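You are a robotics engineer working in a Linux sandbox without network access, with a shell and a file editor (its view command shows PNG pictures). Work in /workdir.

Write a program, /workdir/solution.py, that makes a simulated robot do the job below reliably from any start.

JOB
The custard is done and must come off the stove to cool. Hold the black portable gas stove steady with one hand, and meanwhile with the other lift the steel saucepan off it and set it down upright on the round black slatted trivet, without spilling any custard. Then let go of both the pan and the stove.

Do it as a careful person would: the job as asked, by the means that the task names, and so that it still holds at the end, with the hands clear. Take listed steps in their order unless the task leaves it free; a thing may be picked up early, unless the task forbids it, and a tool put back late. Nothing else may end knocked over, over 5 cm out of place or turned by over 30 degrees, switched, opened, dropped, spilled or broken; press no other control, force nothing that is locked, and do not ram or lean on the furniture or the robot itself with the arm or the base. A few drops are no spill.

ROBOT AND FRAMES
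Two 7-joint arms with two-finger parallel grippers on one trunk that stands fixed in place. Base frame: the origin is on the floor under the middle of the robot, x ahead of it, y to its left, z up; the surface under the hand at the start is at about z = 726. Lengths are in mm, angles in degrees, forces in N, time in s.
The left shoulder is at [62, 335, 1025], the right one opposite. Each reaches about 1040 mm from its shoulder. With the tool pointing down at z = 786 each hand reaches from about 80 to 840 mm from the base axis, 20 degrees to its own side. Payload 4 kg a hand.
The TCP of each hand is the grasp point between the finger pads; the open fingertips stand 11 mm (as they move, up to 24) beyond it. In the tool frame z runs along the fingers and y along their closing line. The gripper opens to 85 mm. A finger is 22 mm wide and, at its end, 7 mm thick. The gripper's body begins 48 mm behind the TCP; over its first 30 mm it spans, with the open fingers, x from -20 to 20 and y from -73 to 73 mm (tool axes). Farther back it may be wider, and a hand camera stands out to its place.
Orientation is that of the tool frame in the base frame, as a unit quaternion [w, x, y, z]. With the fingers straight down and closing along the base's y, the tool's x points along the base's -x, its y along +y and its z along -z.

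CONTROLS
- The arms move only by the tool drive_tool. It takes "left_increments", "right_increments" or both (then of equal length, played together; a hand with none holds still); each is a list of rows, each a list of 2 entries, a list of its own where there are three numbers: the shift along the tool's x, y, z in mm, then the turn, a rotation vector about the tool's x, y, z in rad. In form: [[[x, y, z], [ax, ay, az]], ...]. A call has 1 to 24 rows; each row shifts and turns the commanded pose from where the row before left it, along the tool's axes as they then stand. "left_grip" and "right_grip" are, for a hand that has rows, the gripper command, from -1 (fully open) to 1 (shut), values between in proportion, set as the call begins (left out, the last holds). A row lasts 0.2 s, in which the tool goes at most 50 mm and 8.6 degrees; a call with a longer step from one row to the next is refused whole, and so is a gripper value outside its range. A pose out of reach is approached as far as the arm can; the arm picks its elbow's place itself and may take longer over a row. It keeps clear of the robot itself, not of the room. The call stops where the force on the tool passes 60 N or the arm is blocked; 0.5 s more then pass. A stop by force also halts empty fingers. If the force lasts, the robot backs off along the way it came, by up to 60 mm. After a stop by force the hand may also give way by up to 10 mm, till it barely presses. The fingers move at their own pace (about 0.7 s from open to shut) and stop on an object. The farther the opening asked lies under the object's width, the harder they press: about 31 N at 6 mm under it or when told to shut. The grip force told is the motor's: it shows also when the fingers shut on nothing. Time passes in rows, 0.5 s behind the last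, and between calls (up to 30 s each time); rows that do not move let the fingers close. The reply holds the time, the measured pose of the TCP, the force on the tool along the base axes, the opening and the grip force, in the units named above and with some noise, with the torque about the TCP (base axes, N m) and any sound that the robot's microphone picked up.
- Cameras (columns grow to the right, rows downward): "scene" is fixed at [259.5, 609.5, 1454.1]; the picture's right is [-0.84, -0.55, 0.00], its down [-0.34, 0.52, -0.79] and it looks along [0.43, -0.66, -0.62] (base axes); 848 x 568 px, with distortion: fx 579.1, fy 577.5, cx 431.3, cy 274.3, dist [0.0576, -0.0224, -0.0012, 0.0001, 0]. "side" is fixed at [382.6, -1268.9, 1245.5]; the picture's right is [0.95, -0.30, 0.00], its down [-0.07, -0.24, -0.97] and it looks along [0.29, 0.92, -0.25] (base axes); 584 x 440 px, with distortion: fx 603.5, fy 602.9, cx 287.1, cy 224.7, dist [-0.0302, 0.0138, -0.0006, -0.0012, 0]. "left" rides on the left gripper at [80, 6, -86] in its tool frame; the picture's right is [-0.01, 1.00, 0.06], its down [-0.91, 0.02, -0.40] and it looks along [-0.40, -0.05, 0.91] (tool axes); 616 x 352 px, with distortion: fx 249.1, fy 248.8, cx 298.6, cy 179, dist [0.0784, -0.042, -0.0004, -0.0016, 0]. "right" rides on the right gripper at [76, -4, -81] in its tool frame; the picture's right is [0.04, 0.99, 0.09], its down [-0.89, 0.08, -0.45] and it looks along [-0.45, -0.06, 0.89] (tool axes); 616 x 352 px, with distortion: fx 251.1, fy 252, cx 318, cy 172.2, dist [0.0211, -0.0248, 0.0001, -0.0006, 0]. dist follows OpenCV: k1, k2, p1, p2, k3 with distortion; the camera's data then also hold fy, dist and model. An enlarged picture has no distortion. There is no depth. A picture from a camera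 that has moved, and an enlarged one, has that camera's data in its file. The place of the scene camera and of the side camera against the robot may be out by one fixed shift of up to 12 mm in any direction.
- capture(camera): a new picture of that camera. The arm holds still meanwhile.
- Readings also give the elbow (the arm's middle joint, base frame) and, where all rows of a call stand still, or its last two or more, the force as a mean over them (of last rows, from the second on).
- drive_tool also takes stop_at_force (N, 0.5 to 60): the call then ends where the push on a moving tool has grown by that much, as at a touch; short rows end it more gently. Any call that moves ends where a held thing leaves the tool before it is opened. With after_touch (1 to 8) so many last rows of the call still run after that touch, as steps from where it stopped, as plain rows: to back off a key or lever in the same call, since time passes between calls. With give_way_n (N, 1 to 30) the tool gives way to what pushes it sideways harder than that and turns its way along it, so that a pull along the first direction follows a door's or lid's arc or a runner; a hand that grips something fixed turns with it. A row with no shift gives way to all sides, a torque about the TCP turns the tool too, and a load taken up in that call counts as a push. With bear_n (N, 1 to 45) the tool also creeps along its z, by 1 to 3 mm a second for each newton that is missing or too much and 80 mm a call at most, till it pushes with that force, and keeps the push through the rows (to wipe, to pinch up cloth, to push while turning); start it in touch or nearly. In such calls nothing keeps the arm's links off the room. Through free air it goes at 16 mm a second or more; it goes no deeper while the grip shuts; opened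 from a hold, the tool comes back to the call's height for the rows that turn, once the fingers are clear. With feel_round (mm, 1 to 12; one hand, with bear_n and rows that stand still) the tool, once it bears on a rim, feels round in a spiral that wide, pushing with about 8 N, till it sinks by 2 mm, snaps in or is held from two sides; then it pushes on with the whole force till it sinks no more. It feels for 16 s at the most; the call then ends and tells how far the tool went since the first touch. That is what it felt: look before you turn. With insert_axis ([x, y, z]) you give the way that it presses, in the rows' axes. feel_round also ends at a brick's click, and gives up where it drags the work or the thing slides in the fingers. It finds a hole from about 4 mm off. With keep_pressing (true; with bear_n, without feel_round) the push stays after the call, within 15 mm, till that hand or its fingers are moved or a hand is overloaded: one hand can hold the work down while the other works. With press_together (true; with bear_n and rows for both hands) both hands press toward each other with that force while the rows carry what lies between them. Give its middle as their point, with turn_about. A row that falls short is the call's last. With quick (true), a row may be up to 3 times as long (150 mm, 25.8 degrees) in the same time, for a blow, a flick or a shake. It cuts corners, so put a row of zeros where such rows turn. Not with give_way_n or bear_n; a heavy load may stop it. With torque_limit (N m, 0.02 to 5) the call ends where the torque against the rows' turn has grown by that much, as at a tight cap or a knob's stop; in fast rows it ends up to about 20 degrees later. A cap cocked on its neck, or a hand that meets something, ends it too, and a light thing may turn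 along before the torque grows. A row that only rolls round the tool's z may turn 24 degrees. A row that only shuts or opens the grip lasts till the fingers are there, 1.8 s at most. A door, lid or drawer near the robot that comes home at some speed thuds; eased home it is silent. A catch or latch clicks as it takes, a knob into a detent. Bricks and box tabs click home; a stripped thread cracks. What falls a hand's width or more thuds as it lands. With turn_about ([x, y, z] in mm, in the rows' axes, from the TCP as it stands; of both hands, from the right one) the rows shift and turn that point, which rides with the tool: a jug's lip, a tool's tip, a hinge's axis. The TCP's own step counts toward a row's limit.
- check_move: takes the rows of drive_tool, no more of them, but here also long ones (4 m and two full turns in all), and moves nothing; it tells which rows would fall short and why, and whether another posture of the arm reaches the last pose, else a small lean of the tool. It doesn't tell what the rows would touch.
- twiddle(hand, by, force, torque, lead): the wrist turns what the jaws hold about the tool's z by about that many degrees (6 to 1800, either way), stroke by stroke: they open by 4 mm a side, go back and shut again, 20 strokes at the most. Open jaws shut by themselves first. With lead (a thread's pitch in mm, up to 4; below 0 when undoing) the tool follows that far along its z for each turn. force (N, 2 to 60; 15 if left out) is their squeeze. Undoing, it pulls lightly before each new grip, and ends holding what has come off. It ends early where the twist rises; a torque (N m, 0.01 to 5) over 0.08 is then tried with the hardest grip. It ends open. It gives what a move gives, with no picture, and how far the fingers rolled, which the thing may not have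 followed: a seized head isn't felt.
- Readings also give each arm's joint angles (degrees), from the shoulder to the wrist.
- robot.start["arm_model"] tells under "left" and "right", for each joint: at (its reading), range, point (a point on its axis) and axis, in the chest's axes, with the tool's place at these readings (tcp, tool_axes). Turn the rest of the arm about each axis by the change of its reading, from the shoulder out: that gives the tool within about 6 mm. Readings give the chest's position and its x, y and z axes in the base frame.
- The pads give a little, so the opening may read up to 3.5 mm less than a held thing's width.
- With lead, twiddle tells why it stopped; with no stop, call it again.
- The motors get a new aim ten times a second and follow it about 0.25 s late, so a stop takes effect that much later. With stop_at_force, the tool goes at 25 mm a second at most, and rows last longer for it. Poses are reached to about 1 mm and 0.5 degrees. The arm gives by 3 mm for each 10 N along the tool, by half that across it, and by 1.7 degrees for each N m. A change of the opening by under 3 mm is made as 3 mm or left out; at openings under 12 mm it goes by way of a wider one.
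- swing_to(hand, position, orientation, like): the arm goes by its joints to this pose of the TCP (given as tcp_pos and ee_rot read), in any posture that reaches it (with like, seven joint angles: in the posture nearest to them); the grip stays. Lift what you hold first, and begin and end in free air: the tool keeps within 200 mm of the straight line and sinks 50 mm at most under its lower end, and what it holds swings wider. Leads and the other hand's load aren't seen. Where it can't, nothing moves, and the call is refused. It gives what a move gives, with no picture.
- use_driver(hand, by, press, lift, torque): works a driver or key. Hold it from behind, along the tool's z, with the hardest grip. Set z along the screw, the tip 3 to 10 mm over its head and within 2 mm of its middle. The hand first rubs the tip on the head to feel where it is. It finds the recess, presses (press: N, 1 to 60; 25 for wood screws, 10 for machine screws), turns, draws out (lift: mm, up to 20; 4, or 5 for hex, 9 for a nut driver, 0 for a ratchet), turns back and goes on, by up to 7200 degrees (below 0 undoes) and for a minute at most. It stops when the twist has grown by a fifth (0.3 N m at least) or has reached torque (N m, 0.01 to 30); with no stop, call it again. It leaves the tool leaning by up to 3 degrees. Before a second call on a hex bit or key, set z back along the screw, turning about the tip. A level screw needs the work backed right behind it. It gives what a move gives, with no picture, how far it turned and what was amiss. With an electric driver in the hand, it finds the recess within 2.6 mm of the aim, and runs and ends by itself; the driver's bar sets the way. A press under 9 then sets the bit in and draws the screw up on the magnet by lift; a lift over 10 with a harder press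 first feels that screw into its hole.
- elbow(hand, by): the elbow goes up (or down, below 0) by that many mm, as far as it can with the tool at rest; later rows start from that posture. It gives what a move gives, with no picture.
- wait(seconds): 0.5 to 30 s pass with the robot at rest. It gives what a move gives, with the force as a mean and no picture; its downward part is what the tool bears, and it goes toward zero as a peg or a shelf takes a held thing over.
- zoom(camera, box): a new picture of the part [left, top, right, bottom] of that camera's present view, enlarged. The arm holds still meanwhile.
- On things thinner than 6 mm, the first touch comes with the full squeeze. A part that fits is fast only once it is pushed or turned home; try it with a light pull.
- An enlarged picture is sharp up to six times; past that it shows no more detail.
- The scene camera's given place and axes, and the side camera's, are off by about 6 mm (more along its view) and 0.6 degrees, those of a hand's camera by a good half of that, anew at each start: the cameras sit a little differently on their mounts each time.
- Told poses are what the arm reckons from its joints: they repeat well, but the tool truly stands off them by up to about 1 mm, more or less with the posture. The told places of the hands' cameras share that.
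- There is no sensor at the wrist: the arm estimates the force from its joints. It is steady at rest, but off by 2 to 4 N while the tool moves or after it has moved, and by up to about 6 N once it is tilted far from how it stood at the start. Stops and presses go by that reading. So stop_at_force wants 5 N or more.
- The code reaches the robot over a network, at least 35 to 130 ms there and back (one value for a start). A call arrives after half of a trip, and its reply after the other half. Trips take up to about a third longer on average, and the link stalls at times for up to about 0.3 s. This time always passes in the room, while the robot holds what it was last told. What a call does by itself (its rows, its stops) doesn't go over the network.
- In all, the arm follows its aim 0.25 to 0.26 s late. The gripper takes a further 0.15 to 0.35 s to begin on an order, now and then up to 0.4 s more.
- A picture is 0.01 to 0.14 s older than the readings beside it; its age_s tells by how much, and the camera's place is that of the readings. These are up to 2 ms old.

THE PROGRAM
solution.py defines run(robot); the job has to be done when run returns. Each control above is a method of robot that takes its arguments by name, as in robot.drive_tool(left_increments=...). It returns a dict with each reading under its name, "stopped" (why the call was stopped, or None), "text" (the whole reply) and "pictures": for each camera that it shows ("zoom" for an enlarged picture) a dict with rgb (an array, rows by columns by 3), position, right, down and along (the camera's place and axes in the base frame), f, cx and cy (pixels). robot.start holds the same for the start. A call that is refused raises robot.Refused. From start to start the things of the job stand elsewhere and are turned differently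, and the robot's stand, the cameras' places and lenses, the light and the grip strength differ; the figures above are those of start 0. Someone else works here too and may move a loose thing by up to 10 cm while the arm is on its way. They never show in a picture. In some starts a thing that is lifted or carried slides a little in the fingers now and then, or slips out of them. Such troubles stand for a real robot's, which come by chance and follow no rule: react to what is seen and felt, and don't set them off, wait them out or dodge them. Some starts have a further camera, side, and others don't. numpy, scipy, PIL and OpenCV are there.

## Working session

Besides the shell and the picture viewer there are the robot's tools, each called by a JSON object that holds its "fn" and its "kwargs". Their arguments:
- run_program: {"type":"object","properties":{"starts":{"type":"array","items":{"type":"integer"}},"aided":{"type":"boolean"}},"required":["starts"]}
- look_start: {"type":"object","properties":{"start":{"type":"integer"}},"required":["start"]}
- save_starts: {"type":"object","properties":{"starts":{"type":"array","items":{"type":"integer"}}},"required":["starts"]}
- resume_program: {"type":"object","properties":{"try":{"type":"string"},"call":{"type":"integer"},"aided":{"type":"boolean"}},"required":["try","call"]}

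Start 0 reads:
time: 0.0
left_tcp_pos: [449.2, 98.2, 1125.8]
left_ee_rot: [0.0, 0.0, 1.0, 0.0]
left_wrist_force: [0.0, 0.0, 0.0]
left_torque: [0.0, 0.0, 0.0]
left_opening: 85.3
left_finger_force: 0.0
left_joint angles: [17.7, 20.6, -20.5, 67.8, 7.1, 92.7, 143.4]
left_elbow: [201.2, 291.0, 1419.0]
right_tcp_pos: [395.4, -236.0, 1124.5]
right_ee_rot: [0.0, 0.0, 1.0, 0.0]
right_wrist_force: [0.0, 0.0, 0.0]
right_torque: [0.0, 0.0, 0.0]
right_opening: 85.3
right_finger_force: 0.2
right_joint angles: [-44.3, 21.3, -85.2, 85.6, 21.3, 92.3, 140.4]
right_elbow: [157.1, -441.0, 1419.1]
chest position: [-0.1, -0.2, 1024.7]
chest axes: [[1.0, 0.0, 0.0], [0.0, 1.0, 0.0], [0.0, 0.0, 1.0]]
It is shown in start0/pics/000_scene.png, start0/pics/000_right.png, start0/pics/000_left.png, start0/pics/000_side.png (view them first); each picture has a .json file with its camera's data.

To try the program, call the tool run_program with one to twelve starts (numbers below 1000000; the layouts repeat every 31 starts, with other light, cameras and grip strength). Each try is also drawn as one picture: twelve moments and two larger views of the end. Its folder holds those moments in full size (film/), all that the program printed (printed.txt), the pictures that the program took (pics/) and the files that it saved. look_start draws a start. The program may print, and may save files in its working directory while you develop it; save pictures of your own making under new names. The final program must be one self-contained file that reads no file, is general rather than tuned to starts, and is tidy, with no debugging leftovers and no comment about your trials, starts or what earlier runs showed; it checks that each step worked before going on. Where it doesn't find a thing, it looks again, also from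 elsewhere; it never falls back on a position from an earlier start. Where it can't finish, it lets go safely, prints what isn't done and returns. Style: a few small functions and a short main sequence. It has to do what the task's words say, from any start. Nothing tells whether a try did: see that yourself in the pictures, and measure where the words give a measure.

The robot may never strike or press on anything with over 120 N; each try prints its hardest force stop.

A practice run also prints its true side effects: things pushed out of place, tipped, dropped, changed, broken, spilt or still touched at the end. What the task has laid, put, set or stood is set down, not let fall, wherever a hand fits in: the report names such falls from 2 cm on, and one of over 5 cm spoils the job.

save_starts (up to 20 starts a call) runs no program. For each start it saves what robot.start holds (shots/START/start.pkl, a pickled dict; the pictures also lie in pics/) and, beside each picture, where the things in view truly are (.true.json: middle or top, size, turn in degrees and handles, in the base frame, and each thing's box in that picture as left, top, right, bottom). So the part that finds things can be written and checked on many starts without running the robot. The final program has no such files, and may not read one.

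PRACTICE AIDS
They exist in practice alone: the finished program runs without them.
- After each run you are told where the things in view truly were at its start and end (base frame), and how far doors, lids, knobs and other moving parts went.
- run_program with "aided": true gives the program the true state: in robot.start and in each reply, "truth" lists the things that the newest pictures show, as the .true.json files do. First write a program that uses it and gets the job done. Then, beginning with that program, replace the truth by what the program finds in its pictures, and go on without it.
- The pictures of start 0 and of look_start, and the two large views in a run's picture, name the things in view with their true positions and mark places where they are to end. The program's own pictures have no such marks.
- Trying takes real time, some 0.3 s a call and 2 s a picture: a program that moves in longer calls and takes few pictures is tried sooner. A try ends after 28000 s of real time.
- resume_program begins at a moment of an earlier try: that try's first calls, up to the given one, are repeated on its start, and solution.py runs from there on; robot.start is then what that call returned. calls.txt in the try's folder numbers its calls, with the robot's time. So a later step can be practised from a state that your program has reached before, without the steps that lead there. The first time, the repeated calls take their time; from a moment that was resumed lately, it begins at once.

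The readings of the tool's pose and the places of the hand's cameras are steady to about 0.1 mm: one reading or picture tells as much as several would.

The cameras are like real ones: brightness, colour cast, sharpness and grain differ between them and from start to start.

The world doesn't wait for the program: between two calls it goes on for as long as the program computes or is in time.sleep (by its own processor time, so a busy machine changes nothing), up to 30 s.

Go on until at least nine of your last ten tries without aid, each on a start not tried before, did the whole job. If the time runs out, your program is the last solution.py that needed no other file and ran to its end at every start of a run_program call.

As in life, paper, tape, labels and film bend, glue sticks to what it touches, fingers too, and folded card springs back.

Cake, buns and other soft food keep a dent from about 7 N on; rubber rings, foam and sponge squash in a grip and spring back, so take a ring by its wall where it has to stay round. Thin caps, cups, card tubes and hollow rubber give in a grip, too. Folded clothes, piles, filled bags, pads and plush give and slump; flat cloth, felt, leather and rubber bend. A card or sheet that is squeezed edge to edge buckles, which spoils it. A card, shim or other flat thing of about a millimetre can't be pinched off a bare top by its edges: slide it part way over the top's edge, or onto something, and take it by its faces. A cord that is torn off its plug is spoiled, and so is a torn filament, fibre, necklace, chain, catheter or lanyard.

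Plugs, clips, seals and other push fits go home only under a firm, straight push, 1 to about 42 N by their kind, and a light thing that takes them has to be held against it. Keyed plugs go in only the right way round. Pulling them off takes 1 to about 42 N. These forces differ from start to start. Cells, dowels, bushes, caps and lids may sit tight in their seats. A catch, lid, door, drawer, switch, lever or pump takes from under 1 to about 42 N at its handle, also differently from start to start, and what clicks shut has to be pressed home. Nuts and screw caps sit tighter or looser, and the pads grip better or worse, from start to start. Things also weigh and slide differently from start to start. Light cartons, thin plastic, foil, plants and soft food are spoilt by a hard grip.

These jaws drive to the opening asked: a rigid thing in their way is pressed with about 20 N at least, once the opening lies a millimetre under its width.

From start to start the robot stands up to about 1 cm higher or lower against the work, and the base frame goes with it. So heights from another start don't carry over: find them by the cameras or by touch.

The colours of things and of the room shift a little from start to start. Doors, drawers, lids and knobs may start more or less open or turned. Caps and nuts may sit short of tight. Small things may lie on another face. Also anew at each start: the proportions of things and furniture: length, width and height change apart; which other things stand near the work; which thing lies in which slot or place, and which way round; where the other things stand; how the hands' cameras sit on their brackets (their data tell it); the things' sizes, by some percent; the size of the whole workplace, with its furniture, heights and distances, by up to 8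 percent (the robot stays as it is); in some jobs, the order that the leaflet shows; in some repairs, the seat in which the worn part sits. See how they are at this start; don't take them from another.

```bash
cd /workdir; ls -laR . | head -50; for f in start0/pics/*.json; do echo $f; cat $f; echo; done
```

```text
.:
total 16
drwxr-xr-x  4 agent agent 4096 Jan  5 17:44 .
drwxr-xr-x 22 root  root  4096 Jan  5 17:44 ..
drwxr-xr-x  2 agent agent 4096 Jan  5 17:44 pics
drwxr-xr-x  3 agent agent 4096 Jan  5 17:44 start0

./pics:
total 8
drwxr-xr-x 2 agent agent 4096 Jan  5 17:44 .
drwxr-xr-x 4 agent agent 4096 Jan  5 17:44 ..

./start0:
total 12
drwxr-xr-x 3 agent agent 4096 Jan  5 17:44 .
drwxr-xr-x 4 agent agent 4096 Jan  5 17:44 ..
drwxr-xr-x 2 agent agent 4096 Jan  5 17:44 pics

./start0/pics:
total 1476
drwxr-xr-x 2 agent agent   4096 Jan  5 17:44 .
drwxr-xr-x 3 agent agent   4096 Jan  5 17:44 ..
-rw-r--r-- 1 agent agent    275 Jan  1  1970 000_left.json
-rw-r--r-- 1 agent agent 231274 Jan  1  1970 000_left.png
-rw-r--r-- 1 agent agent    276 Jan  1  1970 000_right.json
-rw-r--r-- 1 agent agent 314358 Jan  1  1970 000_right.png
-rw-r--r-- 1 agent agent    275 Jan  1  1970 000_scene.json
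-rw-r--r-- 1 agent agent 590620 Jan  1  1970 000_scene.png
-rw-r--r-- 1 agent agent    276 Jan  1  1970 000_side.json
-rw-r--r-- 1 agent agent 343235 Jan  1  1970 000_side.png
start0/pics/000_left.json
{"position": [369.3, 104.4, 1211.0], "right": [0.0068, 0.9984, -0.0566], "down": [0.915, 0.0166, 0.4032], "along": [0.4035, -0.0546, -0.9134], "f": 249.1, "cx": 298.6, "cy": 179.0, "fy": 248.8, "dist": [0.0784, -0.042, -0.0004, -0.0016, 0], "model": "radial", "age_s": 0.023}
start0/pics/000_right.json
{"position": [319.9, -240.3, 1205.9], "right": [-0.0404, 0.995, -0.0915], "down": [0.8909, 0.0774, 0.4475], "along": [0.4524, -0.0634, -0.8896], "f": 251.1, "cx": 318.0, "cy": 172.2, "fy": 252.0, "dist": [0.0211, -0.0248, 0.0001, -0.0006, 0], "model": "radial", "age_s": 0.03}
start0/pics/000_scene.json
{"position": [259.5, 609.5, 1454.1], "right": [-0.8375, -0.5465, 0.0], "down": [-0.3383, 0.5184, -0.7854], "along": [0.4292, -0.6577, -0.619], "f": 579.1, "cx": 431.3, "cy": 274.3, "fy": 577.5, "dist": [0.0576, -0.0224, -0.0012, 0.0001, 0], "model": "radial", "age_s": 0.019}
start0/pics/000_side.json
{"position": [382.6, -1268.9, 1245.5], "right": [0.9536, -0.3012, 0.0], "down": [-0.075, -0.2374, -0.9685], "along": [0.2917, 0.9235, -0.249], "f": 603.5, "cx": 287.1, "cy": 224.7, "fy": 602.9, "dist": [-0.0302, 0.0138, -0.0006, -0.0012, 0], "model": "radial", "age_s": 0.041}
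```

View /workdir/start0/pics/000_scene.png

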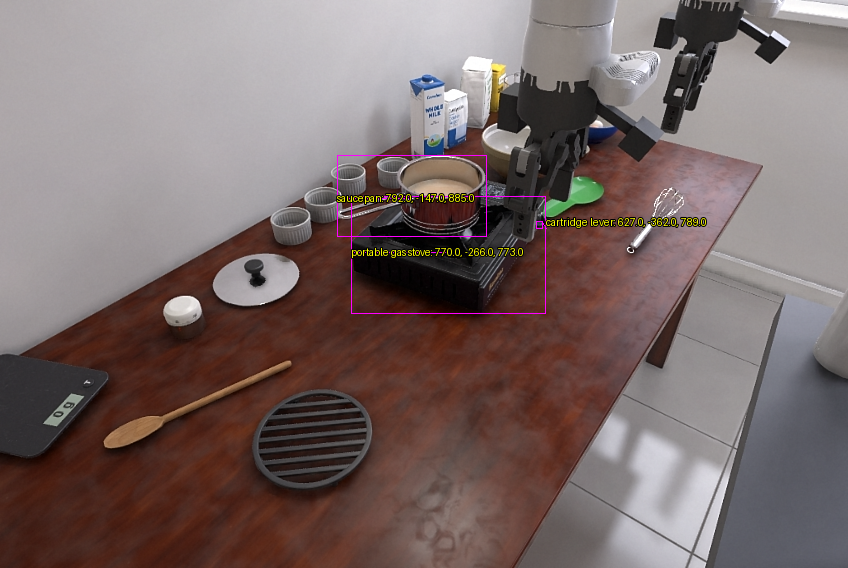

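View /workdir/start0/pics/000_right.png

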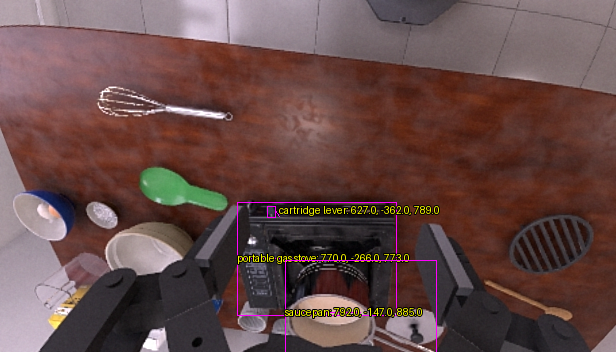

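View /workdir/start0/pics/000_left.png

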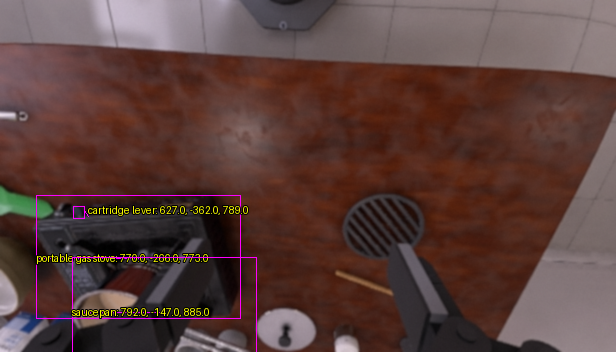

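View /workdir/start0/pics/000_side.png

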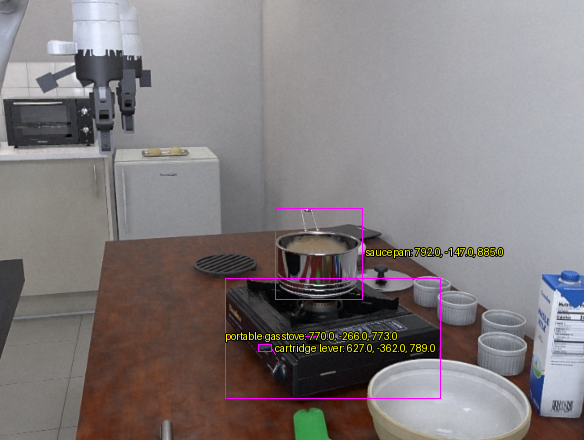

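{"fn": "save_starts", "kwargs": {"starts": [0,1,2,3,4,5,6,7,8,9,10,11,12,13,14,15,16,17,18,19]}}

```text
shots/0: start.pkl, pics/000_scene.true.json, pics/000_right.true.json, pics/000_left.true.json, pics/000_side.true.json
shots/1: start.pkl, pics/000_scene.true.json, pics/000_right.true.json, pics/000_left.true.json, pics/000_side.true.json
shots/2: start.pkl, pics/000_scene.true.json, pics/000_right.true.json, pics/000_left.true.json, pics/000_side.true.json
shots/3: start.pkl, pics/000_scene.true.json, pics/000_right.true.json, pics/000_left.true.json, pics/000_side.true.json
shots/4: start.pkl, pics/000_scene.true.json, pics/000_right.true.json, pics/000_left.true.json, pics/000_side.true.json
shots/5: start.pkl, pics/000_scene.true.json, pics/000_right.true.json, pics/000_left.true.json, pics/000_side.true.json
shots/6: start.pkl, pics/000_scene.true.json, pics/000_right.true.json, pics/000_left.true.json, pics/000_side.true.json
shots/7: start.pkl, pics/000_scene.true.json, pics/000_right.true.json, pics/000_left.true.json, pics/000_side.true.json
shots/8: start.pkl, pics/000_scene.true.json, pics/000_right.true.json, pics/000_left.true.json, pics/000_side.true.json
shots/9: start.pkl, pics/000_scene.true.json, pics/000_right.true.json, pics/000_left.true.json, pics/000_side.true.json
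shots/10: start.pkl, pics/000_scene.true.json, pics/000_right.true.json, pics/000_left.true.json, pics/000_side.true.json
shots/11: start.pkl, pics/000_scene.true.json, pics/000_right.true.json, pics/000_left.true.json, pics/000_side.true.json
shots/12: start.pkl, pics/000_scene.true.json, pics/000_right.true.json, pics/000_left.true.json, pics/000_side.true.json
shots/13: start.pkl, pics/000_scene.true.json, pics/000_right.true.json, pics/000_left.true.json, pics/000_side.true.json
shots/14: start.pkl, pics/000_scene.true.json, pics/000_right.true.json, pics/000_left.true.json, pics/000_side.true.json
shots/15: start.pkl, pics/000_scene.true.json, pics/000_right.true.json, pics/000_left.true.json, pics/000_side.true.json
shots/16: start.pkl, pics/000_scene.true.json, pics/000_right.true.json, pics/000_left.true.json, pics/000_side.true.json
shots/17: start.pkl, pics/000_scene.true.json, pics/000_right.true.json, pics/000_left.true.json, pics/000_side.true.json
shots/18: start.pkl, pics/000_scene.true.json, pics/000_right.true.json, pics/000_left.true.json, pics/000_side.true.json
shots/19: start.pkl, pics/000_scene.true.json, pics/000_right.true.json, pics/000_left.true.json, pics/000_side.true.json
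```

```bash
cd /workdir; ls -la shots/0 shots/0/pics; cat shots/0/pics/000_scene.true.json; echo; cat shots/1/pics/000_scene.true.json; echo; python3 -c "
import pickle
d=pickle.load(open('shots/0/start.pkl','rb'))
for k,v in d.items():
    if k=='pictures':
        for c,p in v.items(): print(c,{a:(b if a!='rgb' else b.shape) for a,b in p.items()})
    else: print(k,v)
"; nproc; free -g; python3 -V; pip list 2>/dev/null
```

```text
shots/0:
total 3452
drwxr-xr-x  3 agent agent    4096 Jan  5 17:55 .
drwxr-xr-x 22 agent agent    4096 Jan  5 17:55 ..
drwxr-xr-x  2 agent agent    4096 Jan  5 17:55 pics
-rw-r--r--  1 agent agent 3522308 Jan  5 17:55 start.pkl

shots/0/pics:
total 1556
drwxr-xr-x 2 agent agent   4096 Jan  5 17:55 .
drwxr-xr-x 3 agent agent   4096 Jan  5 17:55 ..
-rw-r--r-- 1 agent agent    275 Jan  1  1970 000_left.json
-rw-r--r-- 1 agent agent 238944 Jan  1  1970 000_left.png
-rw-r--r-- 1 agent agent    710 Jan  1  1970 000_left.true.json
-rw-r--r-- 1 agent agent    276 Jan  1  1970 000_right.json
-rw-r--r-- 1 agent agent 329973 Jan  1  1970 000_right.png
-rw-r--r-- 1 agent agent    714 Jan  1  1970 000_right.true.json
-rw-r--r-- 1 agent agent    275 Jan  1  1970 000_scene.json
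-rw-r--r-- 1 agent agent 618324 Jan  1  1970 000_scene.png
-rw-r--r-- 1 agent agent    714 Jan  1  1970 000_scene.true.json
-rw-r--r-- 1 agent agent    276 Jan  1  1970 000_side.json
-rw-r--r-- 1 agent agent 358594 Jan  1  1970 000_side.png
-rw-r--r-- 1 agent agent    714 Jan  1  1970 000_side.true.json
{"time_s": 0.0, "things": [{"name": "portable gas stove", "centre": [770.0, -266.0, 773.0], "size": [347.0, 280.0, 94.0], "yaw": -84.0, "tilt": 0, "foot_top_z": [726.0, 820.0], "box": [351, 196, 545, 313]}, {"name": "saucepan", "centre": [792.0, -147.0, 885.0], "size": [317.0, 165.0, 105.0], "yaw": 76.0, "tilt": 0, "foot_top_z": [833.0, 938.0], "handles": [[811.0, -68.0, 923.0]], "box": [337, 155, 486, 236]}, {"name": "trivet", "top": [690.0, 260.0, 743.0], "size": [116.0, 116.0], "yaw": -141.0}, {"name": "cartridge lever", "centre": [627.0, -362.0, 789.0], "handles": [[623.0, -363.0, 790.0]], "moves": "slides", "axis": [0.0, 0.0, -1.0], "now": 0.0, "shut_open": [0.0, 23.0], "box": [536, 221, 542, 228]}]}
{"time_s": 0.0, "things": [{"name": "portable gas stove", "centre": [825.0, -137.0, 765.0], "size": [348.0, 281.0, 94.0], "yaw": -83.0, "tilt": 0, "foot_top_z": [718.0, 812.0], "box": [285, 226, 401, 296]}, {"name": "saucepan", "centre": [841.0, -33.0, 877.0], "size": [317.0, 166.0, 105.0], "yaw": 80.0, "tilt": 0, "foot_top_z": [825.0, 930.0], "handles": [[855.0, 47.0, 915.0]], "box": [286, 205, 364, 252]}, {"name": "trivet", "top": [480.0, 514.0, 735.0], "size": [117.0, 117.0], "yaw": 112.0}, {"name": "whisk", "centre": [474.0, -520.0, 737.0], "size": [259.0, 55.0, 57.0], "yaw": -90.0, "tilt": 19, "foot_top_z": [690.0, 784.0], "handles": [[473.0, -455.0, 732.0]], "box": [468, 207, 499, 250]}, {"name": "spoon rest", "centre": [613.0, -566.0, 732.0], "size": [195.0, 96.0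, 28.0], "yaw": -121.0, "tilt": 0, "foot_top_z": [718.0, 746.0], "box": [458, 203, 476, 220]}, {"name": "lid", "centre": [717.0, 442.0, 938.0], "size": [26.0, 26.0, 10.0], "yaw": -47.0, "tilt": 0, "foot_top_z": [933.0, 943.0], "box": [264, 311, 275, 320]}, {"name": "bag of plain flour", "centre": [658.0, 251.0, 812.0], "size": [115.0, 78.0, 188.0], "yaw": -117.0, "tilt": 0, "foot_top_z": [718.0, 906.0], "box": [305, 283, 351, 354]}]}
stopped None
text time: 0.0
left_tcp_pos: [449.2, 98.2, 1125.8]
left_ee_rot: [0.0, 0.0, 1.0, 0.0]
left_wrist_force: [0.0, 0.0, 0.0]
left_torque: [0.0, 0.0, 0.0]
left_opening: 85.3
left_finger_force: 0.0
left_joint angles: [17.7, 20.6, -20.5, 67.8, 7.1, 92.7, 143.4]
left_elbow: [201.2, 291.0, 1419.0]
right_tcp_pos: [395.4, -236.0, 1124.5]
right_ee_rot: [0.0, 0.0, 1.0, 0.0]
right_wrist_force: [0.0, 0.0, 0.0]
right_torque: [0.0, 0.0, 0.0]
right_opening: 85.3
right_finger_force: 0.2
right_joint angles: [-44.3, 21.3, -85.2, 85.6, 21.3, 92.3, 140.4]
right_elbow: [157.1, -441.0, 1419.1]
chest position: [-0.1, -0.2, 1024.7]
chest axes: [[1.0, 0.0, 0.0], [0.0, 1.0, 0.0], [0.0, 0.0, 1.0]]
time 0.0
left_tcp_pos [449.2, 98.2, 1125.8]
left_ee_rot [0.0, 0.0, 1.0, 0.0]
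left_wrist_force [0.0, 0.0, 0.0]
left_torque [0.0, 0.0, 0.0]
left_opening 85.3
left_finger_force 0.0
left_joint angles [17.7, 20.6, -20.5, 67.8, 7.1, 92.7, 143.4]
left_elbow [201.2, 291.0, 1419.0]
right_tcp_pos [395.4, -236.0, 1124.5]
right_ee_rot [0.0, 0.0, 1.0, 0.0]
right_wrist_force [0.0, 0.0, 0.0]
right_torque [0.0, 0.0, 0.0]
right_opening 85.3
right_finger_force 0.2
right_joint angles [-44.3, 21.3, -85.2, 85.6, 21.3, 92.3, 140.4]
right_elbow [157.1, -441.0, 1419.1]
chest position [-0.1, -0.2, 1024.7]
chest axes [[1.0, 0.0, 0.0], [0.0, 1.0, 0.0], [0.0, 0.0, 1.0]]
scene {'position': array([ 259.5,  609.5, 1454.1]), 'right': array([-0.8375, -0.5465,  0.    ]), 'down': array([-0.3383,  0.5184, -0.7854]), 'along': array([ 0.4292, -0.6577, -0.619 ]), 'f': 579.1, 'cx': 431.3, 'cy': 274.3, 'fy': 577.5, 'dist': array([ 0.0576, -0.0224, -0.0012,  0.0001,  0.    ]), 'model': 'radial', 'age_s': 0.019, 'rgb': (568, 848, 3)}
right {'position': array([ 319.9, -240.3, 1205.9]), 'right': array([-0.0404,  0.995 , -0.0915]), 'down': array([0.8909, 0.0774, 0.4475]), 'along': array([ 0.4524, -0.0634, -0.8896]), 'f': 251.1, 'cx': 318.0, 'cy': 172.2, 'fy': 252.0, 'dist': array([ 0.0211, -0.0248,  0.0001, -0.0006,  0.    ]), 'model': 'radial', 'age_s': 0.03, 'rgb': (352, 616, 3)}
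left {'position': array([ 369.3,  104.4, 1211. ]), 'right': array([ 0.0068,  0.9984, -0.0566]), 'down': array([0.915 , 0.0166, 0.4032]), 'along': array([ 0.4035, -0.0546, -0.9134]), 'f': 249.1, 'cx': 298.6, 'cy': 179.0, 'fy': 248.8, 'dist': array([ 0.0784, -0.042 , -0.0004, -0.0016,  0.    ]), 'model': 'radial', 'age_s': 0.023, 'rgb': (352, 616, 3)}
side {'position': array([  382.6, -1268.9,  1245.5]), 'right': array([ 0.9536, -0.3012,  0.    ]), 'down': array([-0.075 , -0.2374, -0.9685]), 'along': array([ 0.2917,  0.9235, -0.249 ]), 'f': 603.5, 'cx': 287.1, 'cy': 224.7, 'fy': 602.9, 'dist': array([-0.0302,  0.0138, -0.0006, -0.0012,  0.    ]), 'model': 'radial', 'age_s': 0.041, 'rgb': (440, 584, 3)}
arm_model {'left': {'at': [17.66, 20.63, -20.54, 67.81, 7.12, 92.73, 143.37], 'range': [[-175.0, 175.0], [-126.0, 126.0], [-175.0, 175.0], [2.0, 145.0], [-175.0, 175.0], [-117.0, 117.0], [-175.0, 175.0]], 'point': [[60.0, 330.0, -128.4], [61.6, 335.1, 0.0], [134.2, 318.7, 196.9], [201.0, 291.2, 394.6], [364.2, 161.9, 405.4], [449.0, 98.6, 410.5], [449.0, 98.4, 243.0]], 'axis': [[0.0, 0.0, -1.0], [0.3033, 0.9529, 0.0], [0.3357, -0.1069, 0.9359], [0.597, 0.7927, -0.1236], [0.8015, -0.5961, 0.0481], [0.5968, 0.8024, 0.0001], [0.0005, -0.0002, -1.0]], 'slides': [False, False, False, False, False, False, False], 'tcp': [449.1, 98.4, 101.0], 'tool_axes': [[-1.0, 0.0001, -0.0005], [0.0001, 1.0, -0.0002], [0.0005, -0.0002, -1.0]]}, 'right': {'at': [-44.34, 21.29, -85.17, 85.62, 21.27, 92.34, 140.38], 'range': [[-175.0, 175.0], [-126.0, 126.0], [-175.0, 175.0], [2.0, 145.0], [-175.0, 175.0], [-117.0, 117.0], [-175.0, 175.0]], 'point': [[60.0, -330.0, -128.4], [56.2, -333.8, 0.0], [106.4, -391.8, 196.0], [157.2, -440.7, 394.3], [313.9, -303.5, 405.1], [395.4, -235.9, 409.4], [395.3, -235.9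, 242.0]], 'axis': [[0.0, 0.0, 1.0], [0.6989, 0.7152, 0.0], [-0.2597, 0.2538, -0.9317], [-0.6052, 0.7091, 0.3619], [-0.7702, -0.6366, -0.0406], [-0.6371, 0.7708, -0.0007], [-0.0002, 0.0007, 1.0]], 'slides': [False, False, False, False, False, False, False], 'tcp': [395.3, -236.0, 99.9], 'tool_axes': [[-1.0, 0.0008, -0.0002], [0.0008, 1.0, -0.0007], [0.0002, -0.0007, -1.0]]}}
2
               total        used        free      shared  buff/cache   available
Mem:               3           0           3           0           0           3
Swap:              0           0           0
Python 3.13.15
```

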